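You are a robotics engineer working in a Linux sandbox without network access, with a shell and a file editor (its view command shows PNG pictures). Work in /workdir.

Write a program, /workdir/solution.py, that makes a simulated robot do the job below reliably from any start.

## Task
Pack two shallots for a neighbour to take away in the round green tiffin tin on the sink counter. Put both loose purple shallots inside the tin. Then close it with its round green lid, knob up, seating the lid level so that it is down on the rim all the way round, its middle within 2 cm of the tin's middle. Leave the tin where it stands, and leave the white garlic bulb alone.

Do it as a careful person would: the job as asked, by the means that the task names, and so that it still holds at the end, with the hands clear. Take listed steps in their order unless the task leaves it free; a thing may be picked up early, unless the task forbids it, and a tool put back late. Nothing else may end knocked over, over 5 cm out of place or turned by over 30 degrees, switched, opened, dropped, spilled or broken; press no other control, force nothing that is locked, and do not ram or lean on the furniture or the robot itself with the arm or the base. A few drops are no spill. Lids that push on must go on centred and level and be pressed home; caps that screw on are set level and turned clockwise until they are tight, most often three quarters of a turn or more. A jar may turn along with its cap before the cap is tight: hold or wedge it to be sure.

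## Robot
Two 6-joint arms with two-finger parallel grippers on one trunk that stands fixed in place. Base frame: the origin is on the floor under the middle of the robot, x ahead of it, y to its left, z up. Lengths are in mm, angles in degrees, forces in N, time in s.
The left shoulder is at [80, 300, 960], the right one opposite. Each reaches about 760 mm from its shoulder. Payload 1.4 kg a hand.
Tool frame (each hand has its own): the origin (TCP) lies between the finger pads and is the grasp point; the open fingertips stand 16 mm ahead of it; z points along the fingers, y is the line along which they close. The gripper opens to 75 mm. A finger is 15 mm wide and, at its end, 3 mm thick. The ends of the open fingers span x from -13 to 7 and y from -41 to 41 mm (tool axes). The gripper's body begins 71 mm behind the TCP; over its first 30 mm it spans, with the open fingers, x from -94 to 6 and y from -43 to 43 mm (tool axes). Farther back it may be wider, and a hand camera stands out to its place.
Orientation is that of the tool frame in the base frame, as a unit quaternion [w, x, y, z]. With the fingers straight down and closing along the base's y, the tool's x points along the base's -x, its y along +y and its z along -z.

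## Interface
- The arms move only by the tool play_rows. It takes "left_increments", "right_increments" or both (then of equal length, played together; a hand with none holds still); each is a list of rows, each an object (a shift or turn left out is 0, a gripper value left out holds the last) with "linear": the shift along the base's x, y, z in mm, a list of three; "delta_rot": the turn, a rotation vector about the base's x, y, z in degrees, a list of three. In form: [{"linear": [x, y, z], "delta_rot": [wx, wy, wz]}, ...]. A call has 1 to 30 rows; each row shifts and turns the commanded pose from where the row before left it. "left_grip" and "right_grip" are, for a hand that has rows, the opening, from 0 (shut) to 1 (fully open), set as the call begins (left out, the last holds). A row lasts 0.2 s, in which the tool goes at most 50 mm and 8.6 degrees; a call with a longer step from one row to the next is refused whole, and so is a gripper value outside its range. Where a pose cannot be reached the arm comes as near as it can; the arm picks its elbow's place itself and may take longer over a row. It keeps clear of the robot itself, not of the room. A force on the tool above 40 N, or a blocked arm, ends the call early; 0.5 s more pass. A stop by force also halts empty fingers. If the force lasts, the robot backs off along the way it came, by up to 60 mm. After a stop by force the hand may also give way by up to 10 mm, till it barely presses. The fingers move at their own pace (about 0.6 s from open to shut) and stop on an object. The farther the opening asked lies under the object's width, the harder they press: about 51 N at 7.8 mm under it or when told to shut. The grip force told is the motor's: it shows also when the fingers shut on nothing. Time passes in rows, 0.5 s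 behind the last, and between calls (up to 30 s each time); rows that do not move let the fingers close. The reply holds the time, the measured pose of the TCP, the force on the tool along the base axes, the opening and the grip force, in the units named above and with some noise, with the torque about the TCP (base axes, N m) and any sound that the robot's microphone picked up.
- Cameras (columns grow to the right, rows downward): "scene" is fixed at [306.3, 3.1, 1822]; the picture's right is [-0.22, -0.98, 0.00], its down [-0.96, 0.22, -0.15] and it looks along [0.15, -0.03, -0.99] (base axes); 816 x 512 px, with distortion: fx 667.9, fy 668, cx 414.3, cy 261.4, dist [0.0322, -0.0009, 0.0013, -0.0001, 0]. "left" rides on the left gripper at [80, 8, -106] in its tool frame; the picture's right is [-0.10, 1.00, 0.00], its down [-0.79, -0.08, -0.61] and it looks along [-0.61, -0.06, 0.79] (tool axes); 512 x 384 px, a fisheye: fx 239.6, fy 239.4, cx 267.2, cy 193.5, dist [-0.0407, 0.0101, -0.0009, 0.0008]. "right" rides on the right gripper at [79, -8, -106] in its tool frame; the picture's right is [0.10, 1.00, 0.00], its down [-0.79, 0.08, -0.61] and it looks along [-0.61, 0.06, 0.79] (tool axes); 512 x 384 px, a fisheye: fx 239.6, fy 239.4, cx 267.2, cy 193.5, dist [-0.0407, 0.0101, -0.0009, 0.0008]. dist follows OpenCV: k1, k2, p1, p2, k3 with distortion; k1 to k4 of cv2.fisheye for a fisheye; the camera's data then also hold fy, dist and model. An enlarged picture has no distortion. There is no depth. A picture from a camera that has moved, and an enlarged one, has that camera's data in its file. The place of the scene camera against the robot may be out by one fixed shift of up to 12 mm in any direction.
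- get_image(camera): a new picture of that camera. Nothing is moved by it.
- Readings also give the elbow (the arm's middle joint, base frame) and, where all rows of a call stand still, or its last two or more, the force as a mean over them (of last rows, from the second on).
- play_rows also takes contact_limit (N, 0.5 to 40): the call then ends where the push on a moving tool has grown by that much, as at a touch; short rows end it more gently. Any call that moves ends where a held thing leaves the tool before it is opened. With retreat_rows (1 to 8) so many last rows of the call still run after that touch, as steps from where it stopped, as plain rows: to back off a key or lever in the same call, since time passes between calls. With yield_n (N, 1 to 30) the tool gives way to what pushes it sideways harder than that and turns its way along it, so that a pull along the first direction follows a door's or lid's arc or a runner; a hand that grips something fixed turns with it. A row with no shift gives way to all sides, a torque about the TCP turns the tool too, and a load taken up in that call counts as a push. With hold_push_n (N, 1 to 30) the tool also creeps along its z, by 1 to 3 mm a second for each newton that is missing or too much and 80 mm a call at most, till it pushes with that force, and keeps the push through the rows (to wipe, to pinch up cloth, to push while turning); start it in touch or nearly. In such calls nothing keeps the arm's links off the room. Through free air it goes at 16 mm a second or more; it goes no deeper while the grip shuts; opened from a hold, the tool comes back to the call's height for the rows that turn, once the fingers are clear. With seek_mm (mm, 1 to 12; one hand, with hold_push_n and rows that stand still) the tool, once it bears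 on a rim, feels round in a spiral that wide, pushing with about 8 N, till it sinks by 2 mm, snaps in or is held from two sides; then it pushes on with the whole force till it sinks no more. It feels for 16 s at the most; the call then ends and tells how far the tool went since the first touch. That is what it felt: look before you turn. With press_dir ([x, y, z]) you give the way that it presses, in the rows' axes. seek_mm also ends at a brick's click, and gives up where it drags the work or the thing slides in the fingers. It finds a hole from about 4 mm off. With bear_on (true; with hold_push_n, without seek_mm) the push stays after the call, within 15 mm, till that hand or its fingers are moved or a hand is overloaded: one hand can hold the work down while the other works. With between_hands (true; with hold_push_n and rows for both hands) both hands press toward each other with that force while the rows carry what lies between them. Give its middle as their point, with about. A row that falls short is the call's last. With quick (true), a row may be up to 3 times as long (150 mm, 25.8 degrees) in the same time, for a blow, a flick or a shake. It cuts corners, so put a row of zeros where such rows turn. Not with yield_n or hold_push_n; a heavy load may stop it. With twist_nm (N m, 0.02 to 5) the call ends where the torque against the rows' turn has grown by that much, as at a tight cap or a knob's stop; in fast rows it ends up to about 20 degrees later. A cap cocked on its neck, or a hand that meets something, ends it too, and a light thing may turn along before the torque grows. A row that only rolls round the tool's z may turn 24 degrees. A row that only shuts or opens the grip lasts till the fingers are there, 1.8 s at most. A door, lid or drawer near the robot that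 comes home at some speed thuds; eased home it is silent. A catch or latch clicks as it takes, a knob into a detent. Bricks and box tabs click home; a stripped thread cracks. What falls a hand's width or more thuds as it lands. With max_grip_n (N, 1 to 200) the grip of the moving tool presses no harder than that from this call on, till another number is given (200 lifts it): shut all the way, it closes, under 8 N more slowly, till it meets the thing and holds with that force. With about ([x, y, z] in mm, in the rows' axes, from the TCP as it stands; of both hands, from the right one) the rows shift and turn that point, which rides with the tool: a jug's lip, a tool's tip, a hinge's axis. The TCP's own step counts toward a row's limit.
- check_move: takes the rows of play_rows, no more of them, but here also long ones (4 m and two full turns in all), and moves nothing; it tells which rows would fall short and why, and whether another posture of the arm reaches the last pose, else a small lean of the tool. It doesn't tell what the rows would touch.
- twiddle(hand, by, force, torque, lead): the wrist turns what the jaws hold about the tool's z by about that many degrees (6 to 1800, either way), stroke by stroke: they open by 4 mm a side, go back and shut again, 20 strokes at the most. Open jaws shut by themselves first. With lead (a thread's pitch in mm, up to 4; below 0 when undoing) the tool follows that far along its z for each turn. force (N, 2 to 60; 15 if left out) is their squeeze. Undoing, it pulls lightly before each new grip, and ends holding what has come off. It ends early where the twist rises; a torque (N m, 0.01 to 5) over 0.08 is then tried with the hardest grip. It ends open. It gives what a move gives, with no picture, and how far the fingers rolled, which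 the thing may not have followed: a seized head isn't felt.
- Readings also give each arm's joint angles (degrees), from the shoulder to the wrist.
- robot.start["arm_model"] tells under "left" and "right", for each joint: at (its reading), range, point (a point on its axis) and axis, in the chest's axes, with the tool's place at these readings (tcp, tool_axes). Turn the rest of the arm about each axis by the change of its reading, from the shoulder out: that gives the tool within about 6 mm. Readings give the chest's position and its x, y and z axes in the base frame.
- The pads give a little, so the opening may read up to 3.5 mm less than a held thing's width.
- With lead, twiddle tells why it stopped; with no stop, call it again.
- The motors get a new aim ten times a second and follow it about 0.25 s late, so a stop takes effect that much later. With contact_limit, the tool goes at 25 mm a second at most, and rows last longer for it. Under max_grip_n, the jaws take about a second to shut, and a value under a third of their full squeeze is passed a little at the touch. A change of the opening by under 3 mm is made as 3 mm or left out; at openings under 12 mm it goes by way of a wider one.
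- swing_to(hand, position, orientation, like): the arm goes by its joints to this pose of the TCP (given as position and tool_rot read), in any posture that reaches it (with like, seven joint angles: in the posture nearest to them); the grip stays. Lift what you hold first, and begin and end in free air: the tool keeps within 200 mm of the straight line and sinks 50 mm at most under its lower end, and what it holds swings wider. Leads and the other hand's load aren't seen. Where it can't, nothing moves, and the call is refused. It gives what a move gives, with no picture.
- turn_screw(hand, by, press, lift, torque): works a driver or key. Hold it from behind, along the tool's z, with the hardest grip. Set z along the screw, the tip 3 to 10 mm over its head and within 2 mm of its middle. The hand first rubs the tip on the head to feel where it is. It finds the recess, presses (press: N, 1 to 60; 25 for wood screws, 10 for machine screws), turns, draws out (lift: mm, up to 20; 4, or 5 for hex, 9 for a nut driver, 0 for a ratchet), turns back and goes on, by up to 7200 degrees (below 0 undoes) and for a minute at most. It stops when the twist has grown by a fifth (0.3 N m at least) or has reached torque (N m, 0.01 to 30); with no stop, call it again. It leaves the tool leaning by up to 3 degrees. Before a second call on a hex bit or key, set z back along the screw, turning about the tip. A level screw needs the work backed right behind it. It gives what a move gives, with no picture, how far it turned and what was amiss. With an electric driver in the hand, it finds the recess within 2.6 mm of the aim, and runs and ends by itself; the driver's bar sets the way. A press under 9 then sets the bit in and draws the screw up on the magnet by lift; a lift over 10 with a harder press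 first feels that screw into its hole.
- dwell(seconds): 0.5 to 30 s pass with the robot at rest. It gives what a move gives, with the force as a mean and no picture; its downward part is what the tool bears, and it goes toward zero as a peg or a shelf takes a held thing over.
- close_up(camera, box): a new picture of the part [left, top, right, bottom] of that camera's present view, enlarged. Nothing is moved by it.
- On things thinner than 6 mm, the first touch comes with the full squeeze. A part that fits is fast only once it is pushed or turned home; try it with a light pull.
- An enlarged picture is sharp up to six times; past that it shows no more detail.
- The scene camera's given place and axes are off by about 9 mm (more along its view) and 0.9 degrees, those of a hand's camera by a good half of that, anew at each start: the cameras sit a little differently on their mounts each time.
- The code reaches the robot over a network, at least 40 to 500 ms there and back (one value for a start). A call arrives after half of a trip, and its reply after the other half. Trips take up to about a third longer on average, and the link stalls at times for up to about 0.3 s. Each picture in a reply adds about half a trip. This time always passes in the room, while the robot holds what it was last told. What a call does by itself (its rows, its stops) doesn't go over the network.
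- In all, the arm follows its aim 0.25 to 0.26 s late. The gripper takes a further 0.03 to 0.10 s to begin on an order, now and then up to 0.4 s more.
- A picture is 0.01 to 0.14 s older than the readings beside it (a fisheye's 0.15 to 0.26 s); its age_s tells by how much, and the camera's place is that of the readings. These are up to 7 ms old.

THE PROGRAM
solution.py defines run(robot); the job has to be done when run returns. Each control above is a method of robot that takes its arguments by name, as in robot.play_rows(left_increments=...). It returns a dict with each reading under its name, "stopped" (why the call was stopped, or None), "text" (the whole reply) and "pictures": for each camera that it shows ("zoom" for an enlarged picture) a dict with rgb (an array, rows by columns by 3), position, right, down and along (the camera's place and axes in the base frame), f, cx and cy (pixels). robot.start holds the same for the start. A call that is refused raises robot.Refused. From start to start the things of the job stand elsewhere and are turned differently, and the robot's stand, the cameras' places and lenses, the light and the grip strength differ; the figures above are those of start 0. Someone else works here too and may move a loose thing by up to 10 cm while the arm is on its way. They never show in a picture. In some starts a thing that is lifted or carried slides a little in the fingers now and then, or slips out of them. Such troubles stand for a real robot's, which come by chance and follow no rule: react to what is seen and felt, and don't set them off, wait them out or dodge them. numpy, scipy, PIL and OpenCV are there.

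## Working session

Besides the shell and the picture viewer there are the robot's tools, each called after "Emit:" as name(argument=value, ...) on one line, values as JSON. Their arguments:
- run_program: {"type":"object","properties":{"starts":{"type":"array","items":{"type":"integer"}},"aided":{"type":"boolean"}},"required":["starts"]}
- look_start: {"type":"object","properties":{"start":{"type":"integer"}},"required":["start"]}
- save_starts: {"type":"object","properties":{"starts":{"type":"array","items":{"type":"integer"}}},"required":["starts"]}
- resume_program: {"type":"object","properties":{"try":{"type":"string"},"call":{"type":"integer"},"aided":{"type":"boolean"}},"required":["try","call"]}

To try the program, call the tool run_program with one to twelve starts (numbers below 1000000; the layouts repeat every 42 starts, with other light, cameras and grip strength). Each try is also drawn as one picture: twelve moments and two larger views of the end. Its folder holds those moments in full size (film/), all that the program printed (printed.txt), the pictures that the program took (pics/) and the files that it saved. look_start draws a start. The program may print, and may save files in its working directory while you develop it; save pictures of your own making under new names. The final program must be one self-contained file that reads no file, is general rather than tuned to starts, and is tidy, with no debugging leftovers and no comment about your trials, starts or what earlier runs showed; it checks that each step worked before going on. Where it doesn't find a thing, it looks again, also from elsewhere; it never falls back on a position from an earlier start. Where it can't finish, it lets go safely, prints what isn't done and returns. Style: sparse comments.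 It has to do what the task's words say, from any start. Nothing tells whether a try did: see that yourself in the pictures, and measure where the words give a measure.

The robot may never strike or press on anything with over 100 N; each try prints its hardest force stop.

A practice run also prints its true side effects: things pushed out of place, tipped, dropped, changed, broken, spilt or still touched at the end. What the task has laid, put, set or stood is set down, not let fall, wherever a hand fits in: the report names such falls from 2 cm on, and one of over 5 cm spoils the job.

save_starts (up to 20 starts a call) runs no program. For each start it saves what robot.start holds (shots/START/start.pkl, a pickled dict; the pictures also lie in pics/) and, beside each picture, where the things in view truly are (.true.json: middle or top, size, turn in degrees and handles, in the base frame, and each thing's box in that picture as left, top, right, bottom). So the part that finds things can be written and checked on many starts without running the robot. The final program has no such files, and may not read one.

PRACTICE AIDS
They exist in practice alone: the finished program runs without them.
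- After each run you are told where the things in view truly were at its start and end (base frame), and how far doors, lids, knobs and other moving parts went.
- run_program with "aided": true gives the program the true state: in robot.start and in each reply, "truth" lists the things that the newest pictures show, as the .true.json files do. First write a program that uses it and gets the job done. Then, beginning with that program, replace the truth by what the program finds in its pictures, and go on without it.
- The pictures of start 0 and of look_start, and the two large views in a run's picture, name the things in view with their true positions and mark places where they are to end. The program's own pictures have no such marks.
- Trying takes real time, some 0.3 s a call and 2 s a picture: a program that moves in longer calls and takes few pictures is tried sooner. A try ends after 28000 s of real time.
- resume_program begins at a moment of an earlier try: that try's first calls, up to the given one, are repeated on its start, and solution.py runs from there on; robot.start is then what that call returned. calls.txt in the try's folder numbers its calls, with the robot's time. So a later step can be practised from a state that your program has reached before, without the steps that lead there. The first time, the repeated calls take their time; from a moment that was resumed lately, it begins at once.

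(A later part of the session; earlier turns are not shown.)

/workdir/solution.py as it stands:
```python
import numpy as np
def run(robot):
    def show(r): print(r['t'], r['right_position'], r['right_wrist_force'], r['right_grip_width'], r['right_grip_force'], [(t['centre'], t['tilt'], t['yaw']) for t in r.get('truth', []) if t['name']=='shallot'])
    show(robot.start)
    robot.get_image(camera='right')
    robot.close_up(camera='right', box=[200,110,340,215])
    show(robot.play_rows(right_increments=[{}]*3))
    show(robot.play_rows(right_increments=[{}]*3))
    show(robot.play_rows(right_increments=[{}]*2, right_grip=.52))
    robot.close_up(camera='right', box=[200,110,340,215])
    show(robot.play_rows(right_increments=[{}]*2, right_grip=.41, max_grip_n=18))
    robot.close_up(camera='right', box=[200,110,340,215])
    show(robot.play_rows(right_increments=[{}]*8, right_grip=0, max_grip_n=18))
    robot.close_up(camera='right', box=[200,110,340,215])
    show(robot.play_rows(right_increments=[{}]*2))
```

```bash
cd /workdir; wc -l src/*.py; cat dev/build.sh; cat src/a_base.py src/b_vision.py
```

```text
   86 src/a_base.py
  242 src/b_vision.py
  159 src/c_find.py
  243 src/d_arm.py
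  112 src/e_plan.py
  353 src/f_job.py
 1195 total
#!/bin/sh
# build.sh [debug]
cd /workdir; cat src/*.py > solution.py; [ "$1" = debug ] && cat dev/debug.py >> solution.py; python3 -c "import ast;ast.parse(open('/workdir/solution.py').read())"; wc -l solution.py
"""Pack two shallots into the green tiffin tin and close it with its lid. Lengths in mm, angles in degrees."""
import cv2
import numpy as np
from scipy.spatial.transform import Rotation

UP = np.array([0., 0., 1.])
COUNTER = 860.
TIN_HEIGHT, TIN_FLOOR, TIN_INNER, TIN_OUTER = 60., 4., 63., 66.
LID_RADIUS, LID_PLUG, KNOB_HEIGHT, KNOB_WIDTH = 68., 5.5, 46., 40.
SEAT = (TIN_HEIGHT - LID_PLUG) * UP
SHALLOT_MIDDLE, SHALLOT_RADIUS = 15.5, 16.5
OPEN = 75.
LOOSE_LID = [6, 6, 6, 5, 5, .1]

# Each thing as convex turned parts, given by (radius, height) profiles.
SHAPES = {
    'tin': [[(58.4, 1.5), (65, 7.4), (65, 50), (64.5, 60)]],
    'lid': [[(68, 5.5), (68, 8.4), (46.5, 19.3), (5, 26.8)], [(12.9, 36.9), (19.9, 41.3), (19.9, 50.8), (10, 57.4)],
            [(59, .5), (59, 5.5)], [(10, 26), (10, 36)]],
    'shallot': [[(5.6, 1), (11.5, 5.2), (15, 13.7), (13.5, 22.2), (5.6, 32.3)]],
}
COLOURS = {'tin': 'green', 'lid': 'green', 'shallot': 'purple'}


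def norm(v):
    return np.linalg.norm(v, axis=-1)


def unit(v):
    return v / np.maximum(norm(v), 1e-9)[..., None]


def turn(vector):
    return Rotation.from_rotvec(np.radians(vector)).as_matrix()


def turn_vector(R):
    return np.degrees(Rotation.from_matrix(R).as_rotvec())


def level(heading):
    a = np.radians(heading)
    return np.stack([np.cos(a), np.sin(a), 0 * a], -1)


def bearing(v):
    return np.degrees(np.arctan2(v[..., 1], v[..., 0]))


def tool_frame(heading, lean, roll=0.):
    """The fingers lean from straight down towards the heading, then roll about their own axis."""
    angles = np.stack(np.broadcast_arrays(heading, 180. - lean, roll), -1)
    return Rotation.from_euler('ZYZ', angles, degrees=True).as_matrix()


class Retry(Exception):
    """A step did not work; the counter has to be looked over again."""


class Thing:
    """`p` is the middle of its foot; `doubt` is how well x, y, z, its two tilts and its size (%) are known."""

    def __init__(self, kind, p, R=None, size=1.):
        self.kind, self.p, self.R, self.size = kind, np.array(p, float), np.eye(3) if R is None else R, size
        self.doubt = [4, 4, 1, .1, .1, 5] if kind == 'shallot' else [4, 4, .1, .1, .1, .1]

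    def place(self, points):
        return self.size * points @ self.R.T + self.p

    def changed(self, x):
        return Thing(self.kind, self.p + x[:3], self.R @ turn([x[3], x[4], 0]), 1 + x[5] / 100)

    def change(self, x):
        new = self.changed(x)
        self.p, self.R = new.p, new.R

    def seen_from(self, p, R):
        return Thing(self.kind, (self.p - p) @ R, R.T @ self.R, self.size)

    def away(self, other):
        return norm((self.p - other.p)[:2])

    def tilt(self):
        return np.degrees(np.arccos(np.clip(self.R[2, 2], -1, 1)))


# ---------------------------------------------------------------- pictures

def camera_pose(picture):
    axes = np.stack([picture['right'], picture['down'], picture['along']], 1)
    return np.array(picture['position'], float), Rotation.from_matrix(axes).as_matrix()


class View:
    def __init__(self, picture, pose=None):
        self.data = picture
        self.eye, self.axes = pose or camera_pose(picture)
        self.rgb = cv2.GaussianBlur(picture['rgb'].astype(np.float32), (0, 0), .7)
        self.middle = np.array([picture['cx'], picture['cy']])
        self.circle = 1.07 * picture['f'] if picture.get('model') == 'fisheye' else np.inf
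        self.rgb[norm(mesh(*map(np.arange, self.rgb.shape[:2]))[..., ::-1] - self.middle) > self.circle] = np.nan
        r, g, b = np.moveaxis(np.log(self.rgb + 10), 2, 0)
        self.maps = {
            'green': np.clip((g - np.maximum(r, b)) / .3, 0, 1),
            'purple': np.clip((np.minimum(r - g, (r - g + 3 * (b - g)) / 1.5) - .08) / .35, 0, 1),
            'light': (r + g + b) / 3,
            'warm': r - b,
        }
        self.fingers = []

    def project(self, points):
        c = (points - self.eye) @ self.axes
        x, y, z, k = c[..., 0], c[..., 1], c[..., 2], self.data.get('dist')
        if self.data.get('model') == 'fisheye':
            r = np.maximum(np.hypot(x, y), 1e-9)
            t = np.arctan2(r, z)
            s = t * np.polyval([k[3], k[2], k[1], k[0], 1], np.minimum(t * t, 3)) / r
            x, y = x * s, y * s
        else:
            x, y = x / z, y / z
            if k is not None:
                r2 = x * x + y * y
                s = np.polyval([k[4], k[1], k[0], 1], r2)
                x, y = (x * s + 2 * k[2] * x * y + k[3] * (r2 + 2 * x * x),
                        y * s + 2 * k[3] * x * y + k[2] * (r2 + 2 * y * y))
        f = self.data['f']
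        return self.middle + np.stack([f * x, self.data.get('fy', f) * y], -1)

    def across(self, points, tangents):
        """Pixels of points on an edge, and the edge's normals in the picture."""
        uv = self.project(points)
        d = unit(self.project(points + .5 * tangents) - uv)
        return uv, np.stack([d[..., 1], -d[..., 0]], -1)

    def holds(self, uv, margin=4):
        framed = (uv > margin) & (uv < np.array(self.rgb.shape[1::-1]) - 1 - margin)
        return framed.all(-1) & (norm(uv - self.middle) < self.circle - margin)

    def from_above(self, name, grid, z):
        return sample(self.maps[name], self.project(np.dstack([grid, np.full(grid.shape[:2], z)])))


def sample(image, uv):
    uv = uv.astype(np.float32)
    return cv2.remap(image, uv[..., 0], uv[..., 1], cv2.INTER_LINEAR, borderValue=(np.nan,) * 3)


def mesh(*axes):
    return np.stack(np.meshgrid(*axes, indexing='ij'), -1)


def outline(profile, eye):
    """Silhouette points and tangents of a convex turned part seen from `eye`, in its own frame."""
    ring = level(np.arange(0, 360, 7.5))
    points = np.concatenate([r * ring + z * UP for r, z in profile])
    rays = points - eye
    w = unit(unit(rays).mean(0))
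    u = unit(np.cross(w, [.3, .9, .1]))
    flat = np.stack([rays @ u, rays @ np.cross(w, u)], 1) / np.maximum(rays @ w, 1)[:, None]
    hull = cv2.convexHull(flat.astype(np.float32), returnPoints=False)[:, 0]
    hull = np.append(hull, hull[0])
    arc = np.append(0, np.cumsum(norm(np.diff(unit(rays[hull]), axis=0))))
    count = 24 + int(max(profile)[0])
    at = (np.arange(count) + .5) / count * arc[-1]
    k = np.searchsorted(arc, at) - 1
    a, b = points[hull[k]], points[hull[k + 1]]
    return a + (b - a) * ((at - arc[k]) / (arc[k + 1] - arc[k]))[:, None], unit(b - a)


def covered(uv, polygons, margin):
    polygons = [polygon.astype(np.float32) for polygon in polygons]
    return np.array([any(cv2.pointPolygonTest(polygon, point, True) > -margin for polygon in polygons)
                     for point in uv.tolist()], bool)


def silhouettes(view, things):
    """For each thing: outline points (own frame), pixels, outward normals, and the share not hidden."""
    parts = []
    for thing in things:
        for profile in SHAPES[thing.kind]:
            points, tangents = outline(profile, (view.eye - thing.p) @ thing.R)
            uv, normals = view.across(thing.place(points), tangents @ thing.R.T)
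            normals *= np.sign(np.sum(normals * (uv - uv.mean(0))))
            parts.append((thing, points, uv, normals, norm(thing.place(points.mean(0)) - view.eye)))
    result = []
    for thing in things:
        own, rows = [part for part in parts if part[0] is thing], []
        for _, points, uv, normals, distance in own:
            outer = ~covered(uv, [p[2] for p in own if p[2] is not uv], 1)
            fronts = [p[2] for p in parts
                      if p[0] is not thing and (p[4] < distance or COLOURS[p[0].kind] == COLOURS[thing.kind])]
            free = outer & view.holds(uv)
            free[free] = ~covered(uv[free], fronts + view.fingers, 3)
            rows.append((points[free], uv[free], normals[free], free[outer]))
        points, uv, normals, free = (np.concatenate(column) for column in zip(*rows))
        result.append((points, uv, normals, free.mean()))
    return result


def colour_edges(view, colour, uv, normals, reach):
    """Where the colour ends along each normal, and whether it does."""
    if not len(uv):
        return uv, np.zeros(0, bool)
    step, band = .5, 6
    half = int(reach / step) + band + 2
    offsets = np.arange(-half, half + 1) * step
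    at = uv[:, None] + normals[:, None] * offsets[:, None]
    values = sample(view.maps[colour], at)
    total, outside = np.cumsum(np.nan_to_num(values), 1), np.cumsum(np.isnan(values), 1)
    k = np.arange(band + 2, 2 * half - band - 1)
    drop = (total[:, k - 1] - total[:, k - 1 - band] - total[:, k + band] + total[:, k]) / band
    drop[outside[:, k + band] > outside[:, k - 1 - band]] = 0
    rows = np.arange(len(uv))
    best = np.argmax(drop * (1 - .3 * (offsets[k] / reach) ** 2), 1)
    slope = norm(np.gradient(np.nan_to_num(sample(view.rgb, at)), axis=1))
    near = np.arange(-3, 4)
    j = k[best] + near[np.argmax(slope[rows[:, None], k[best][:, None] + near] * (1 - .03 * near ** 2), 1)]
    a, b, c = slope[rows, j - 1], slope[rows, j], slope[rows, j + 1]
    offset = offsets[j] + step * np.clip((a - c) / (2 * np.minimum(a - 2 * b + c, -1e-6)), -1, 1)
    return uv + normals * offset[:, None], (drop[rows, best] > .35) & (b > 2)


def rough_shift(view, things, reach):
    """The shift of the picture, in pixels, that lays the outlines best on their colours."""
    shifts = mesh(*[np.arange(-reach, reach + 1, 4.)] * 2).reshape(-1, 2)
    score = -.1 * (norm(shifts) / reach) ** 2
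    for thing, (_, uv, normals, _) in zip(things, silhouettes(view, things)):
        if len(uv):
            image, at = view.maps[COLOURS[thing.kind]], shifts[:, None] + uv
            score += np.nansum(sample(image, at - 4 * normals) - sample(image, at + 4 * normals), 1) / 60
    return shifts[np.argmax(score)]


def descend(residuals, x, sigma, scale):
    """A few robust Gauss-Newton steps, with x held near zero by sigma."""
    weight = np.diag(1 / np.asarray(sigma, float) ** 2)
    r = residuals(x)
    J = np.stack([(residuals(x + .01 * e) - r) / .01 for e in np.eye(len(x))], 1)
    for power in (1, 2, 2):
        w = (1 + (r / scale) ** 2) ** -power / (4 * scale ** 2)
        x = x - np.linalg.solve(J.T @ (J * w[:, None]) + weight, J.T @ (w * r) + weight @ x)
        r = residuals(x)
    return x, r


def fit(view, model, sigma, reaches=(16, 10, 6, 3, 3), shift=0.):
    """Fit the things of model(x) to the picture, from x = 0.

    Returns x and, for each thing, the share of its outline in view and the share of that which matched.
    """
    x = np.zeros(len(sigma))
    for reach in reaches:
        things = model(x)
        seen = silhouettes(view, things)
        found = [colour_edges(view, COLOURS[t.kind], s[1] + shift, s[2], reach) for t, s in zip(things, seen)]
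        points = [s[0][ok] for s, (_, ok) in zip(seen, found)]
        normals = np.concatenate([s[2][ok] for s, (_, ok) in zip(seen, found)])
        targets = np.concatenate([uv[ok] for uv, ok in found])

        def residuals(x):
            placed = np.concatenate([t.place(p) for p, t in zip(points, model(x))])
            return np.sum((view.project(placed) - targets) * normals, 1)

        x, r = descend(residuals, x, sigma, max(.7, reach / 4))
        shift = 0.
    good = np.split(np.abs(r) < 1.5, np.cumsum([len(p) for p in points])[:-1])
    return x, [s[3] for s in seen], [g.sum() / max(len(s[0]), 1) for g, s in zip(good, seen)]


def fit_alone(view, thing, slack=15., reaches=(16, 10, 6, 3, 3)):
    """Slide a thing over the counter till it matches; returns it and the share of its outline that did."""
    x, shown, matched = fit(view, lambda x: [Thing(thing.kind, thing.p + [*x, 0])], [slack] * 2, reaches)
    return Thing(thing.kind, thing.p + [*x, 0]), shown[0] * matched[0]


# Edges of one fully open finger, in the tool frame.
FINGER_EDGES = [
    [(6, 37.6, 10), (6, 41.1, -55)],
    [(6, 41.1, 14), (6, 43.9, -5), (6, 50.5, -25), (6, 58, -42), (6, 63, -56)],
    [(-8.7, 37.5, 12), (-29.5, 38.7, -10), (-46.8, 39.8, -30)],
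    [(6, 45, -62.2), (6, 58, -62.2)],
]


def true_mount(pictures, mount):
    """Where a hand's camera really sits, told by the open fingers in its pictures."""
    points, tangents = [], []
    for edge, count in zip(FINGER_EDGES, (10, 4, 6, 6)):
        for side in (1, -1):
            corners = np.array(edge) * [1, side, 1]
            for a, b in zip(corners, corners[1:]):
                points += list(np.linspace(a, b, 2 * count + 1)[1::2])
                tangents += [unit(b - a)] * count
    points = np.array(points)
    view = View(pictures[0], mount)
    normals = view.across(points, np.array(tangents))[1]
    slopes = [np.dstack(np.gradient(cv2.GaussianBlur(np.sqrt(p['rgb'].mean(2, dtype=np.float32) + 4), (0, 0), 1))[::-1])
              for p in pictures]

    def strength(uv, normals):
        return np.mean([np.sqrt(np.abs(np.nansum(sample(s, uv) * normals, -1))) for s in slopes], 0)

    def pixels(x):
        view.eye, view.axes = mount[0] + x[:3], turn(x[3:]) @ mount[1]
        return view.project(points)

    def score(uv):
        return np.minimum(strength(uv, normals), .8).mean(1)

    def refined(pitch):
        x = np.array([0, 0, 0, 0, pitch, 0.])
        pixels(x)
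        x[:3] = shifts[np.argmax(score(view.project(points - shifts[:, None])))]
        for reach in (4, 3, 2, 2):
            at = pixels(x)[:, None] + normals[:, None] * np.arange(-reach, reach + .1, .25)[:, None]
            edge = strength(at, normals[:, None])
            best = edge.argmax(1)
            ok = (best > 0) & (best < at.shape[1] - 1) & (edge.max(1) > .25)
            targets = at[np.arange(len(at)), best]
            x, _ = descend(lambda x: np.sum((pixels(x) - targets) * normals, 1)[ok], x, [7] * 3 + [1.2] * 3, 1.)
        return x

    shifts = mesh(*[np.arange(-20, 20.1, 1.6)] * 3).reshape(-1, 3)
    shifts = shifts[norm(shifts) < 21]
    x = max((refined(pitch) for pitch in (-1., 0., 1.)), key=lambda x: score(pixels(x)[None])[0])
    return mount[0] + x[:3], turn(x[3:]) @ mount[1]
```

```bash
cd /workdir; cat src/c_find.py src/d_arm.py
```

```text
# ---------------------------------------------------------------- the counter and what stands on it

CELL = 2.
GRID = mesh(np.arange(280, 900, CELL), np.arange(-560, 520, CELL))

# The fittings (near x, near y, height), from the front end of the seam between stone and wood.
WOOD_FRONT = 15.
SINK = (106., -205., 30.)
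STOVE = (158., 133., 115.)


def disc_mean(image, outer, inner=0):
    reach = np.arange(-int(outer / CELL), int(outer / CELL) + 1) * CELL
    r = norm(mesh(reach, reach))
    kernel = ((r <= outer) & (r >= inner)).astype(np.float32)
    return cv2.filter2D(np.nan_to_num(image), -1, kernel / kernel.sum())


def summit(score):
    return np.append(GRID[np.unravel_index(np.argmax(score), score.shape)], COUNTER)


def peaks(score, least, apart, most):
    score, places = score.copy(), []
    while len(places) < most and score.max() > least:
        places.append(summit(score))
        score[norm(GRID - places[-1][:2]) < apart] = -np.inf
    return places


def find_corner(view):
    """The front end of the counter's seam, or None."""
    def line(a, b):
        return np.linspace(a, b, 40) + COUNTER * UP

    def step(name, points, normal, width, full):
        at = corners[:, None] + points
        inner, outer = (sample(view.maps[name], view.project(at + s * width * np.array(normal))) for s in (1, -1))
        return np.nan_to_num(np.clip((inner - outer) / full, -1, 1)).mean(1)

    front = np.vstack([line([0, -400, 0], [0, -10, 0]), line([WOOD_FRONT, 10, 0], [WOOD_FRONT, 300, 0])])
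    seam = line([40, 0, 0], [380, 0, 0])
    sink = line([SINK[0], SINK[1] - 250, SINK[2]], [SINK[0], SINK[1] - 5, SINK[2]])
    corner = np.array([450., 50., 0.])
    for reach, cell, width in ((175, 5, 5.), (24, 1.5, 2.5)):
        corners = corner + mesh(*[np.arange(-reach, reach + 1., cell)] * 2, [0.]).reshape(-1, 3)
        score = step('light', sink, (1, 0, 0), width, .5)
        for w in (width, 30):
            score += step('warm', seam, (0, 1, 0), w + 1, .25) + step('light', front, (1, 0, 0), w, 1.)
        corner = corners[np.argmax(score)]
    return corner + COUNTER * UP if score.max() > 1.8 else None


def knob_contrast(view, lid):
    points, tangents = outline(SHAPES['lid'][1], view.eye - lid.p)
    uv, normals = view.across(points + lid.p, tangents)
    normals *= np.sign(np.sum(normals * (uv - uv.mean(0))))
    at = mesh(*[np.arange(-4., 5)] * 2).reshape(-1, 1, 2) + uv
    detail = view.maps['light'] - cv2.GaussianBlur(view.maps['light'], (0, 0), 2.5)
    inner, outer = (sample(detail, at + s * normals) for s in (-1.5, 1.5))
    return np.nan_to_num(np.clip((inner - outer) / .1, -1, 1)).mean(1).max()


def find_green(view):
    """Round green things as (as a tin, as a lid, likeness to a lid): a lid shows a knob, a tin deep shade."""
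    found = []
    low, middle, high = (view.from_above('green', GRID, COUNTER + z) for z in (7, 30, 57))
    as_tin, as_lid = disc_mean(np.minimum(low, high), 64), disc_mean(low, LID_RADIUS)
    for p in peaks(disc_mean(middle, 62), .4, 100, 4):
        astray = (norm(GRID - p[:2]) / 300) ** 2
        tin, tin_match = fit_alone(view, Thing('tin', summit(as_tin - 5 * astray)))
        lid, lid_match = fit_alone(view, Thing('lid', summit(as_lid - 5 * astray)))
        if max(tin_match, lid_match) > .25 and all(tin.away(other[0]) > 80 for other in found):
            inside = tin.p + TIN_HEIGHT * UP + np.arange(15, 50., 5)[:, None, None] * level(np.arange(0, 360, 15.))
            shade = np.nanstd(sample(view.maps['light'], view.project(inside)))
            found.append((tin, lid, knob_contrast(view, lid) + .3 * (lid_match - tin_match) - .6 * min(shade, .6) - .05))
    return sorted(found[:2], key=lambda item: item[2])


def find_lid_by(view, tin):
    """Roughly where a lid lies that may overlap the tin."""
    green = np.minimum(view.from_above('green', GRID, tin.p[2] + 55), .6) - .3
    return Thing('lid', summit(disc_mean(green * (norm(GRID - tin.p[:2]) > TIN_OUTER), LID_RADIUS)))


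def find_shallots(view):
    image = view.from_above('purple', GRID, COUNTER + SHALLOT_MIDDLE)
    found = []
    for p in peaks(disc_mean(image, 14) - .5 * disc_mean(image, 44, 34), .25, 29, 5):
        shallot, match = fit_alone(view, Thing('shallot', p), 8., (8, 5, 3))
        if match > .25 and all(shallot.away(other) > 25 for other in found):
            found.append(shallot)
    return found


def find_garlic(view, scene):
    """A pale ball that is brighter than its shadow nearly all round, or None."""
    z = COUNTER + 21
    light = cv2.GaussianBlur(view.from_above('light', GRID, z), (0, 0), .7)
    cells = mesh(*map(np.arange, light.shape))[..., ::-1]
    score = 0
    for direction in level(np.arange(0, 360, 15.))[:, :2] / CELL:
        inner, outer = (sample(light, cells + r * direction) for r in (19, 28))
        score += np.nan_to_num(np.clip((inner - outer) / .25, -1, 1)) / 24
    tint = disc_mean(view.from_above('green', GRID, z) + view.from_above('purple', GRID, z), 18)
    score[(tint > .15) | (scene.inland(GRID) < 20) | (light < np.nanmedian(light))] = 0
    return next((Thing('garlic', p) for p in peaks(score, .55, 50, 1)), None)


def outside(a, b):
    """Signed distance to the corner region where both a and b are below zero."""
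    return np.hypot(np.maximum(a, 0), np.maximum(b, 0)) + np.minimum(np.maximum(a, b), 0)


class Scene:
    # Upright cylinders (radius, height, rounding of the top edge) that the hands keep away from.
    BULK = {'lid': [(68, 10, 0), (53, 20, 8), (30, 25, 4), (20, 57, 5)],
            'shallot': [(16, 31, 14), (5, 41, 4)],
            'garlic': [(27, 48, 22)]}
    LEEWAY = {'shallot': 3, 'lid': 10}

    def __init__(self, corner=None):
        self.corner, self.tin, self.lid, self.garlic = corner, None, None, None
        self.loose, self.packed = [], []

    def remove(self, thing):
        self.lid = None if thing is self.lid else self.lid
        self.loose = [other for other in self.loose if other is not thing]

    def landmarks(self):
        return [t for t in (self.tin, self.lid, *self.loose) if t is not None]

    def inland(self, points):
        """How far points lie within the free part of the counter top."""
        x, y = points[..., 0] - self.corner[0], points[..., 1] - self.corner[1]
        return np.min([x - WOOD_FRONT * (y > 0), 430 - x, outside(SINK[0] - x, y - SINK[1]),
                       outside(STOVE[0] - x, STOVE[1] - y)], 0)

    def gaps(self, points, target=None):
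        """Distances from points to the counter top, and to each thing that rises from it."""
        x, y, z = np.moveaxis(points - self.corner.astype(points.dtype), -1, 0)
        floor = outside(-15 - x, z)
        stove = np.minimum(outside(outside(STOVE[0] - x, STOVE[1] - y), z - STOVE[2]),
                           outside(outside(STOVE[0] + 40 - x, STOVE[1] + 40 - y), z - STOVE[2] - 40))
        dials = outside(outside(STOVE[0] - 32 - x, STOVE[1] + 120 - y), z - STOVE[2] + 15)
        gaps = [outside(outside(SINK[0] - x, y - SINK[1]), z - SINK[2]), np.minimum(stove, dials)]
        for thing in (*self.landmarks(), *self.packed, self.garlic):
            if thing is not None:
                x, y, h = np.moveaxis((points - thing.p.astype(points.dtype)) @ thing.R.astype(points.dtype), -1, 0)
                r = np.hypot(x, y)
                if thing.kind == 'tin':
                    gaps.append(outside(np.maximum(r - TIN_OUTER, TIN_INNER - r), h - TIN_HEIGHT))
                    floor = floor - TIN_FLOOR * (r < TIN_OUTER)
                else:
                    gap = np.min([outside(r - a + c, h - b + c) - c for a, b, c in self.BULK[thing.kind]], 0)
                    gaps.append(gap + (self.LEEWAY[thing.kind] if thing is target else 6 * (thing in self.packed)))
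        return floor, gaps


# ---------------------------------------------------------------- arms

UPPER_ARM, FOREARM, WRIST, HAND_LENGTH, HAND_OFFSET = 264., np.hypot(245, 60), 74., 166.3, 44.
BEND = np.degrees(np.arctan2(60, 245))
# Joints: heading, shoulder, elbow, wrist pitch, wrist yaw, roll.
LOWEST = np.array([-100., -70., BEND + 9, -86., -84., -115.])
HIGHEST = np.array([100., 115., 172., 86., 84., 115.])
FRICTION = np.array([.15, .7, .6, .28, .28, .33])


def raised(flat, angle):
    a = np.radians(angle)[..., None]
    return np.cos(a) * flat + np.sin(a) * UP


def dot(a, b):
    return np.sum(a * b, -1)


def hand_body():
    """Spheres that stand for the shut hand, as rows of x, y, z, radius, and the way each goes on opening."""
    rows = []
    for z in (16, 10, 4, -3, -10, -17, -24, -31, -38, -45, -52, -60):
        back = np.interp(-z, [-16, 0, 15, 33, 45], [-12, -23, -38, -61, -95])
        inner = .054 * (16 - z)
        outer = inner + np.interp(-z, [-16, 5, 25, 42, 56], [3.5, 5.5, 11, 17.5, 22])
        for x, y in ((6, inner), (6, outer), (back, inner), (back, outer), ((6 + back) / 2, outer if z < 0 else inner)):
            rows += [(x, side * y, z, 0, side) for side in (1, -1)]
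    fingers = len(rows)
    rows += [(x, y, -69, 10, 0) for x in (-2, -86) for y in np.linspace(-36, 36, 5)]
    rows += [(-44, 0, z, 34, 0) for z in (-100, -130)] + [(-85, 0, -85, 24, 0)]
    rows += [(x, .1 * x, -110, 9, 0) for x in np.linspace(-10, 70, 8)] + [(88, 8.8, -116.5, 18, 0)]
    return np.array(rows, float), fingers


def crowding(gap, wanted):
    return np.maximum(1 - gap / wanted, 0) ** 2


def minimise(cost, low, high, seed=None, count=1200):
    """Random search that narrows in on its best samples."""
    rng = np.random.default_rng(0)
    low, high = np.array(low, float), np.array(high, float)
    x = rng.uniform(low, high, (count, len(low)))
    if seed is not None:
        x[:20] = seed
    for spread in (.2, .14, .1, .07, .05, .03, .02, .01):
        best = x[np.argsort(cost(x))[:20]]
        x = best[rng.integers(20, size=count // 4)]
        x = np.vstack([best, np.clip(x + spread * (high - low) * rng.normal(size=x.shape), low, high)])
    return x[np.argmin(cost(x))]


class Arm:
    """Poses are in the frame of the scene; `shift` and `twist` tell how far the hand is from its readings."""

    def __init__(self, robot, name):
        self.robot, self.name, self.side = robot, name, 1 if name == 'left' else -1
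        self.reply = robot.start
        self.base = np.array(robot.start['chest position']) + [60, 300 * self.side, 0]
        self.aim, self.aim_lost = self.reading(), False
        self.lead = np.stack([-FRICTION, FRICTION])
        self.rising = np.zeros(6, int)
        self.shift, self.twist, self.looked_from = np.zeros(3), np.zeros(3), None
        self.approach, self.origin, self.misses = None, None, 0
        eye, axes = camera_pose(robot.start['pictures'][name])
        self.given_mount = self.mount = (eye - self.aim[0]) @ self.aim[1], self.aim[1].T @ axes
        self.body, self.finger_rows = hand_body()
        self.body[self.finger_rows:, 1] *= self.side
        self.home = self.inverse(self.base + 280 * level(35 * self.side) + 50 * UP, tool_frame(35 * self.side, 25))[0]

    def forward(self, q):
        """Tool pose as the motors would read it, and spheres along the wrist and forearm."""
        heading, shoulder, elbow, pitch, yaw, roll = np.moveaxis(q, -1, 0)
        out, slope = level(heading), shoulder + elbow - 90
        at_elbow = self.base + 20 * out + UPPER_ARM * raised(out, 90 - shoulder)
        at_wrist = at_elbow + FOREARM * raised(out, BEND - slope)
        at_hand = at_wrist + WRIST * raised(out, -slope - pitch)
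        R = tool_frame(heading, 90 - slope - pitch) @ Rotation.from_euler(
            'XZ', np.stack([-yaw, roll], -1), degrees=True).as_matrix()
        links = [at_hand, at_hand + 45 * raised(out, 90 - slope - pitch), at_wrist, .75 * at_wrist + .25 * at_elbow]
        return at_hand + HAND_LENGTH * R[..., 2] + HAND_OFFSET * R[..., 0], R, np.stack(links, -2)

    def inverse(self, p, R):
        """Joints for a read pose, and what is to spare in reach (mm) or joint range."""
        at_hand = p - HAND_LENGTH * R[..., 2] - HAND_OFFSET * R[..., 0] - self.base
        heading = bearing(at_hand)
        out, z = level(heading), R[..., 2]
        yaw = np.degrees(np.arcsin(np.clip(dot(z, level(heading + 90)), -1, 1)))
        dip = np.degrees(np.arctan2(-z[..., 2], dot(z, out)))
        under = -raised(out, 90 - dip)
        roll = np.degrees(np.arctan2(dot(R[..., 0], np.cross(z, under)), dot(R[..., 0], under)))
        at_wrist = at_hand - WRIST * raised(out, -dip) - 20 * out
        span = norm(at_wrist)
        inner = np.clip((UPPER_ARM ** 2 + span ** 2 - FOREARM ** 2) / (2 * UPPER_ARM * span), -1, 1)
        rise = np.degrees(np.arctan2(at_wrist[..., 2], dot(at_wrist, out)) + np.arccos(inner))
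        fore = at_wrist - UPPER_ARM * raised(out, rise)
        slope = BEND - np.degrees(np.arctan2(fore[..., 2], dot(fore, out)))
        q = np.stack([heading, 90 - rise, slope + rise, dip - slope, yaw, roll], -1)
        room = np.minimum(np.delete(q - LOWEST, 2, -1).min(-1), (HIGHEST - q).min(-1))
        return np.clip(q, LOWEST, HIGHEST), np.minimum(UPPER_ARM + FOREARM - 2 - span, 2 * room)

    def joints_for(self, p, R):
        return self.inverse(p - self.shift, R @ turn(-self.twist))

    def true(self, p, R):
        return p + self.shift, R @ turn(self.twist)

    def reading(self):
        R = Rotation.from_quat(np.roll(self.reply[self.name + '_tool_rot'], -1)).as_matrix()
        return np.array(self.reply[self.name + '_position'], float), R

    def pose(self):
        return self.true(*self.reading())

    def joints(self):
        return self.inverse(*self.reading())[0]

    def width(self):
        return self.reply[self.name + '_grip_width']

    def spheres(self, opening):
        return self.body[:, :3] + np.multiply.outer(opening / 2, np.outer(self.body[:, 4], [0, 1, 0]))

    def risk(self, scene, q, opening, load=None, target=None, wanted=18.):
        """For rows of joints: a cost that grows as the arm nears things, and its least gap."""
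        p, R, links = self.forward(q)
        p, R = self.true(p, R)
        load = np.zeros((0, 4)) if load is None else load
        parts = [self.spheres(opening), load[:, :3]]
        points = np.concatenate([p[:, None] + part @ R.swapaxes(1, 2) for part in parts] + [links + self.shift], 1)
        radii = np.concatenate([self.body[:, 3], load[:, 3], [36, 40, 48, 48]]).astype(np.float32)
        floor, gaps = scene.gaps(points.astype(np.float32), target)
        floor = (floor - radii)[:, :len(self.body)].min(1)
        gaps = np.array([(gap - radii).min(1) for gap in gaps])
        return 10 * crowding(gaps, wanted).sum(0) + 6 * crowding(floor, wanted / 3), np.minimum(gaps.min(0), floor)

    def picture(self):
        return self.robot.get_image(camera=self.name)['pictures'][self.name]

    def view(self):
        """A new picture, with the camera in the tool frame."""
        view = View(self.picture(), self.mount)
        fingers = self.spheres(np.array(self.width()))[:self.finger_rows]
        view.fingers = [cv2.convexHull(view.project(fingers[k::2]).astype(np.float32))[:, 0] for k in (0, 1)]
        return view

    def view_of_scene(self):
        view, (p, R) = self.view(), self.pose()
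        view.eye, view.axes = p + R @ view.eye, R @ view.axes
        return view

    def play(self, rows, **options):
        for k in range(0, len(rows), 30):
            self.reply = self.robot.play_rows(**{self.name + '_increments': rows[k:k + 30]}, **options)
            if self.reply['stopped'] or 'out of reach' in self.reply['text']:
                self.aim, self.aim_lost = self.reading(), True
                raise Retry(f"the {self.name} arm stopped: {self.reply['stopped'] or 'out of reach'}")

    def grip(self, opening, force=None):
        options = {} if force is None else {'max_grip_n': force}
        self.play([{}] * (4 if opening else 8), **{self.name + '_grip': opening / OPEN}, **options)

    def open(self, opening):
        if abs(opening - self.width()) > 3:
            self.grip(opening)

    def follow(self, path, step):
        """Run along a dense path of joints, aiming ahead of each joint by its friction."""
        p, R, _ = self.forward(path)
        turned = norm(turn_vector(R[1:] @ R[:-1].swapaxes(1, 2)))
        effort = np.append(0, np.cumsum(np.maximum(norm(np.diff(p, axis=0)) / step, turned / 5.5) + 1e-6))
        t = np.linspace(0, 1, int(1.4 * effort[-1]) + 3)[1:]
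        rows, passed = [], path[0]
        for at in effort[-1] * t * t * (3 - 2 * t):
            q = np.array([np.interp(at, effort, column) for column in path.T])
            moved = np.abs(q - passed) > .06
            self.rising = np.where(moved, q > passed, self.rising)
            passed = np.where(moved, q, passed)
            self.order = np.clip(q + self.lead[self.rising, range(6)], LOWEST - 1, HIGHEST + 1)
            p, R, _ = self.forward(self.order)
            shift, spin = p - self.aim[0], turn_vector(R @ self.aim[1].T)
            n = int(max(norm(shift) / 49, norm(spin) / 8.4)) + 1
            rows += [{'linear': (shift / n).tolist(), 'delta_rot': (spin / n).tolist()}] * n
            self.aim = p, R
        self.play(rows + [{}])

    def glide(self, p, R, step=12., within=None):
        """Go in a straight line; with `within`, then creep on till the readings are that close."""
        for _ in range(4 if within else 1):
            p0, R0 = self.pose()
            t = np.linspace(0, 1, 30)[:, None]
            path = self.joints_for(p0 + t * (p - p0), turn(t * turn_vector(R @ R0.T)) @ R0)[0]
            self.follow(path, step)
            if within:
                worked = np.flatnonzero(np.abs(path[-1] - path[0]) > .08)
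                lag = np.clip(self.order - self.joints(), -2.5 * FRICTION, 2.5 * FRICTION)
                self.lead[self.rising[worked], worked] = lag[worked]
                if norm(self.pose()[0] - p) < within:
                    break

    def travel(self, scene, goal, load=None, step=30.):
        """Go by the joints to a goal, by a detour where the direct way comes near things."""
        start, opening = self.joints(), np.array(max(self.width(), 30.))

        def via(x):
            p, R, _ = self.forward(start + (goal - start) * x[:, [0, 1, 1, 1, 1, 1]])
            return self.inverse(p + x[:, 2:3] * UP - x[:, 3:4] * level(bearing(p - self.base)), R)[0]

        def paths(x, count):
            t, middle = np.linspace(0, 1, count)[:, None, None], via(x)
            return np.concatenate([start + t * (middle - start), (middle + t * (goal - middle))[1:]])

        def cost(x):
            q = paths(x, 9)
            risk = self.risk(scene, q.reshape(-1, 6), opening, load, wanted=30.)[0].reshape(q.shape[:2])
            strides = norm(np.diff(self.forward(q.reshape(-1, 6))[0].reshape(*q.shape[:2], 3), axis=0))
            return np.sum((strides + 5) * (1 + risk[1:] + risk[:-1]), 0) + 60 * norm(x[:, :2] - .5) + .3 * x[:, 2]

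        x = np.array([.5, .5, 0, 0])
        if scene.corner is not None and self.risk(scene, paths(x[None], 12)[:, 0], opening, load, wanted=30.)[0].max() > .3:
            x = minimise(cost, [0, 0, 0, 0], [1, 1, 120, 140], x, 160)
        self.follow(paths(x[None], 40)[:, 0], step)

    def back_out(self):
        """Leave by the way of the present approach."""
        plan = self.approach
        if plan is not None:
            if self.pose()[0][2] < plan.near[2] - 5:
                self.glide(plan.near, plan.R)
            self.glide(plan.top, plan.R, 15)
            self.approach = None

    def park(self, scene):
        if norm(self.joints() - self.home) > 4:
            self.travel(scene, self.home)
        if self.aim_lost:
            p, R, _ = self.forward(self.home)
            self.reply = self.robot.swing_to(hand=self.name, position=p.tolist(), like=self.reply[self.name + '_joint angles'],
                                             orientation=np.roll(Rotation.from_matrix(R).as_quat(), 1).tolist())
            self.aim, self.aim_lost = (p, R), False
```

```bash
cd /workdir; cat src/e_plan.py; cat dev/debug.py
```

```text
# ---------------------------------------------------------------- choosing how to hold the hand

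class Approach:
    """The hand comes from `top` to `near` to `end`, all with turn R. `held` is the thing in the tool frame."""

    def __init__(self, arm, x, end, near, top, R, opening, held, cost, gap):
        self.arm, self.x, self.end, self.near, self.top, self.R = arm, x, end, near, top, R
        self.opening, self.held, self.cost, self.gap = float(opening), held, float(cost), float(gap)

    def start(self):
        return self.arm.joints_for(self.top, self.R)[0]


def choose(arm, scene, layout, low, high, rise, load=None, target=None, like=None):
    """The best approach among layout(x) = (point, R, held, opening, dislike), if possible close to `like`.

    Two more variables draw the top of the approach back and aside.
    """
    low, high = np.append(low, [0, -60]), np.append(high, [80, 60])

    def weigh(x):
        point, R, held, opening, cost = layout(x)
        end = point - (R @ held[..., None])[..., 0]
        heading = bearing(end - arm.base)
        way = rise * UP - x[:, -2:-1] * level(heading)
        near, top = end + .45 * way, end + way + x[:, -1:] * level(heading + 90)
        risks, gaps, spares = [], [], []
        for p in (end, end + .12 * way, end + .27 * way, near, (near + top) / 2, top):
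            q, spare = arm.joints_for(p, R)
            risk, gap = arm.risk(scene, q, opening, load, target)
            risks.append(risk), gaps.append(gap), spares.append(spare)
        spare = np.min(spares, 0)
        cost = cost + (np.max(risks, 0) + .5 * risks[-1] + 4 * crowding(spare, 10.) + 5 * np.maximum(1 - spare, 0)
                       + (norm(x[:, -2:]) / 80) ** 2)
        return end, near, top, R, opening, np.broadcast_to(held, end.shape), cost, np.minimum(np.min(gaps, 0), 3 * spare)

    def total(x):
        return weigh(x)[6] + (0 if like is None else 10 * norm((x - like.x) / np.maximum(high - low, 1)))

    x = minimise(total, low, high, None if like is None else like.x, 1400 if like is None else 400)
    return Approach(arm, x, *(np.array(v[0]) for v in weigh(x[None])))


def posture(arm, point, x):
    """x starts with heading (from straight out), lean and roll."""
    R = tool_frame(bearing(point - arm.base) + x[:, 0], x[:, 1], x[:, 2])
    return R, .7 * (x[:, 0] / 40) ** 2 + .5 * ((x[:, 1] - 25) / 35) ** 2 + (x[:, 2] / 35) ** 2


def plan_shallot_pick(arm, scene, shallot, like=None):
    def layout(x):
        point = shallot.p + SHALLOT_MIDDLE * UP
        R, dislike = posture(arm, point, x)
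        held = np.array([-3., 0, 5]) + x[:, 3:4] * [7, 0, 8]
        return point, R, held, x[:, 4], dislike + 3 * x[:, 3] ** 2

    return choose(arm, scene, layout, [-60, -10, -70, 0, 46], [60, 62, 70, 1, OPEN], 80., target=shallot, like=like)


def shallot_load(held):
    return np.array([[*held, SHALLOT_RADIUS - 4]])


def plan_shallot_drop(arm, scene, held, foot, spread, like=None):
    """Set a held shallot down within `spread` of `foot`, near the edge of that to leave room."""
    def layout(x):
        point = foot + SHALLOT_RADIUS * UP + x[:, 3:6] * [spread, spread, 1]
        R, dislike = posture(arm, point, x)
        off = norm(x[:, 3:5])
        dislike += 2 * (x[:, 5] / 10) ** 2 + 100 * np.maximum(off - 1, 0) + (0 if scene.packed else 4 * crowding(off, .9))
        return point, R, held, np.full(len(x), 46.), dislike

    return choose(arm, scene, layout, [-55, -10, -40, -1, -1, 0], [55, 62, 40, 1, 1, 13], 80.,
                  shallot_load(held), like=like)


def plan_lid_pick(arm, scene, lid, leans, like=None, target=None):
    def layout(x):
        point = lid.place(KNOB_HEIGHT * UP)
        R, dislike = posture(arm, point, x)
        askew = turn(np.degrees(np.cross(UP, lid.R[:, 2])))
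        return point, askew @ R, np.array([-5., 0, 1]), np.full(len(x), OPEN), dislike

    return choose(arm, scene, layout, [-55, leans[0], 0], [55, leans[1], 0], 70., target=target or lid, like=like)


def plan_lid_drop(arm, scene, lid, foot, like=None):
    """Set down, level, a lid that is given in the tool frame."""
    up = lid.R[:, 2]
    ahead = unit(np.cross([0, 1, 0], up))
    flat = np.stack([ahead, np.cross(up, ahead), up])

    def layout(x):
        R = turn(np.outer(bearing(foot - arm.base) + x[:, 0], UP)) @ flat
        return foot, R, lid.p, np.full(len(x), OPEN), .7 * (x[:, 0] / 40) ** 2

    return choose(arm, scene, layout, [-55], [55], 50., like=like)


def lid_load(lid):
    rim = np.vstack([62 * level(np.arange(0, 360, 22.5)), [0, 0, 0]]) + LID_PLUG * UP
    return np.column_stack([lid.place(rim), np.full(len(rim), 6.)])


def free_spot(scene, arms, radius):
    """A place on the counter with room all round, as near as may be to both arms."""
    points = np.dstack([GRID, np.full(GRID.shape[:2], COUNTER + 8)])[::4, ::4].reshape(-1, 3)
    room = np.min([scene.inland(points) + 15, *scene.gaps(points)[1], norm((points - scene.tin.p)[:, :2]) - TIN_OUTER], 0)
    far = np.max([norm(points - arm.base) for arm in arms], 0)
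    return points[np.argmax(np.minimum(room - radius, 30) + .2 * np.minimum(room - radius, 60) - .15 * far)] - 8 * UP




# ---- dev logging
import pickle, time, traceback
np.set_printoptions(suppress=True, linewidth=220, precision=1)
_LOG = open('dbg.txt', 'w'); _N = [0]; _LAST = {}; _SAVE = []
def _log(*a):
    print(*[round(float(v), 1) if isinstance(v, (float, np.floating)) else v for v in a], file=_LOG, flush=True)
def _wrap(cls, name, after, before=None):
    f = getattr(cls, name) if cls else globals()[name]
    def g(*a, **k):
        if before: before(*a, **k)
        try: r = f(*a, **k)
        except Retry as e:
            _log('   !!', name, e); after(e, *a, **k); raise
        after(r, *a, **k); return r
    if cls: setattr(cls, name, g)
    else: globals()[name] = g
def _fit(r, view, model, sigma, *a, **k): _LAST.setdefault('fits', []).append((view, model(r[0]), r, sigma))
_wrap(None, 'fit', _fit)
def _draw(view, things, name):
    k = 2 if view.rgb.shape[1] < 600 else 1
    o = cv2.resize((255 * (view.data['rgb'] / 255.) ** .7).astype(np.uint8), None, fx=k, fy=k, interpolation=cv2.INTER_CUBIC)
    for t, (_, uv, n, _) in zip(things, silhouettes(view, things)):
        at, ok = colour_edges(view, COLOURS[t.kind], uv, n, 3)
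        for u, a, g in zip(uv, at, ok):
            cv2.circle(o, tuple(((u + .5) * k).astype(int).tolist()), 1, (255, 255, 0) if g and norm(a - u) < 1.5 else (255, 0, 0), -1)
    for f in view.fingers: cv2.polylines(o, [((f + .5) * k).astype(np.int32)], True, (0, 200, 255), 1)
    _N[0] += 1; cv2.imwrite(f'v{_N[0]:02d}_{name}.jpg', o[..., ::-1]); return _N[0]
def _truth(rep):
    return [(t['name'][-7:], t['centre'], t.get('tilt')) for t in rep.get('truth', []) if 'centre' in t and t['name'][:4] in ('shal', 'tiff', 'garl')]
def _look(r, job, arm, needed=None, held=None):
    view, things, (x, shown, matched), sigma = _LAST['fits'][-1]
    n = _draw(view, things, arm.name)
    _log(f'look v{n}', arm.name, 'dx', x[:3], 'dr', x[3:6], 'z', np.abs(x / sigma).max(), '-> shift', arm.shift, 'twist', arm.twist,
         ' '.join(f'{t.kind}:{s:.2f}/{m:.2f}' for t, s, m in zip(things, shown, matched)), 'th', x[6:].reshape(-1, 6)[:, :2].round(1).tolist() if len(x) > 6 else '')
    if held is not None:
        p, R = arm.pose(); l = Thing('lid', p + R @ held.p, R @ held.R)
        _log('   held', held.p, 'moved', _LAST['fits'][0][2][0], 'lid-tin', l.p - job.scene.tin.p, 'tilt', l.tilt(), 'gap', rim_gap(l, job.scene.tin))
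    elif job.lid_handled and job.scene.lid is not None: l = job.scene.lid; _log('   LID-tin', l.p - job.scene.tin.p, 'tilt', l.tilt(), 'gap', rim_gap(l, job.scene.tin))
    if _truth(_LAST['rep']): _log('   truth', _truth(_LAST['rep']))
_wrap(Job, 'look', _look, lambda *a, **k: _LAST.update(fits=[]))
def _gather(r, job, view, *a):
    s = job.scene; n = _draw(view, s.landmarks(), 'gather')
    _log(f'gather v{n} corner', s.corner, *[(t.kind, t.p.round().astype(int).tolist()) for t in s.landmarks() + [s.garlic] if t], 'packed', [t.p[:2].round().tolist() for t in s.packed])
    if _truth(_LAST['rep']): _log('   truth', _truth(_LAST['rep']))
_wrap(Job, 'gather', _gather)
def _choose(r, arm, *a, **k): _log('  plan', arm.name, 'cost', r.cost, 'gap', r.gap, r.x, 'end', r.end)
_wrap(None, 'choose', _choose)
def _glide(r, arm, p, R, *a, **k):
    q, S = arm.pose(); _log('  glide t', arm.reply['t'], 'to', p, 'err', q - p, turn_vector(S @ R.T), 'F', arm.reply[arm.name + '_wrist_force'], 'w', arm.width(), k.get('within', ''), 'calls', _LAST['calls'])
_wrap(Arm, 'glide', _glide, lambda *a, **k: _LAST.update(calls=0))
def _travel(r, arm, scene, goal, *a, **k): _log('  travel', arm.name, 't', arm.reply['t'], 'at', arm.pose()[0], 'dq', arm.joints() - goal, 'w', arm.width())
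_wrap(Arm, 'travel', _travel)
_wrap(Arm, 'grip', lambda r, arm, *a, **k: _log('  grip', a, 'w', arm.width(), arm.reply[arm.name + '_grip_force'], 'at', arm.pose()[0], 'F', arm.reply[arm.name + '_wrist_force']))
_wrap(None, 'true_mount', lambda r, p, m: _log('mount', r[0] - m[0], turn_vector(r[1] @ m[1].T)))
for _n in ('fill', 'close', 'clear_hands'): _wrap(Job, _n, lambda r, *a, _n=_n: _log('==', _n, r) if _n != 'clear_hands' else None)
class _Spy:
    def __init__(s, r): s.r, s.start, s.Refused = r, r.start, r.Refused
    def __getattr__(s, n):
        def f(**k):
            t0 = time.time(); rep = getattr(s.r, n)(**k); _LAST['calls'] = _LAST.get('calls', 0) + 1
            if rep.get('pictures'): _LAST['rep'] = rep
            _LAST['real'] = _LAST.get('real', 0) + time.time() - t0
            extra = [l for l in rep['text'].split('\n') if not l.startswith(('t:', 'left_', 'right_', 'chest')) and 'joints allow' not in l]
            if extra and n != 'get_image': _log('    text', ' | '.join(extra)[:400])
            return rep
        return f
_run = run
def run(robot):
    t0 = time.time()
    try: _run(_Spy(robot))
    except Exception:
        _log(traceback.format_exc()); print(traceback.format_exc()[-500:])
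    _log('real', time.time() - t0, 'in calls', _LAST['real'], 'cpu', time.process_time())
```

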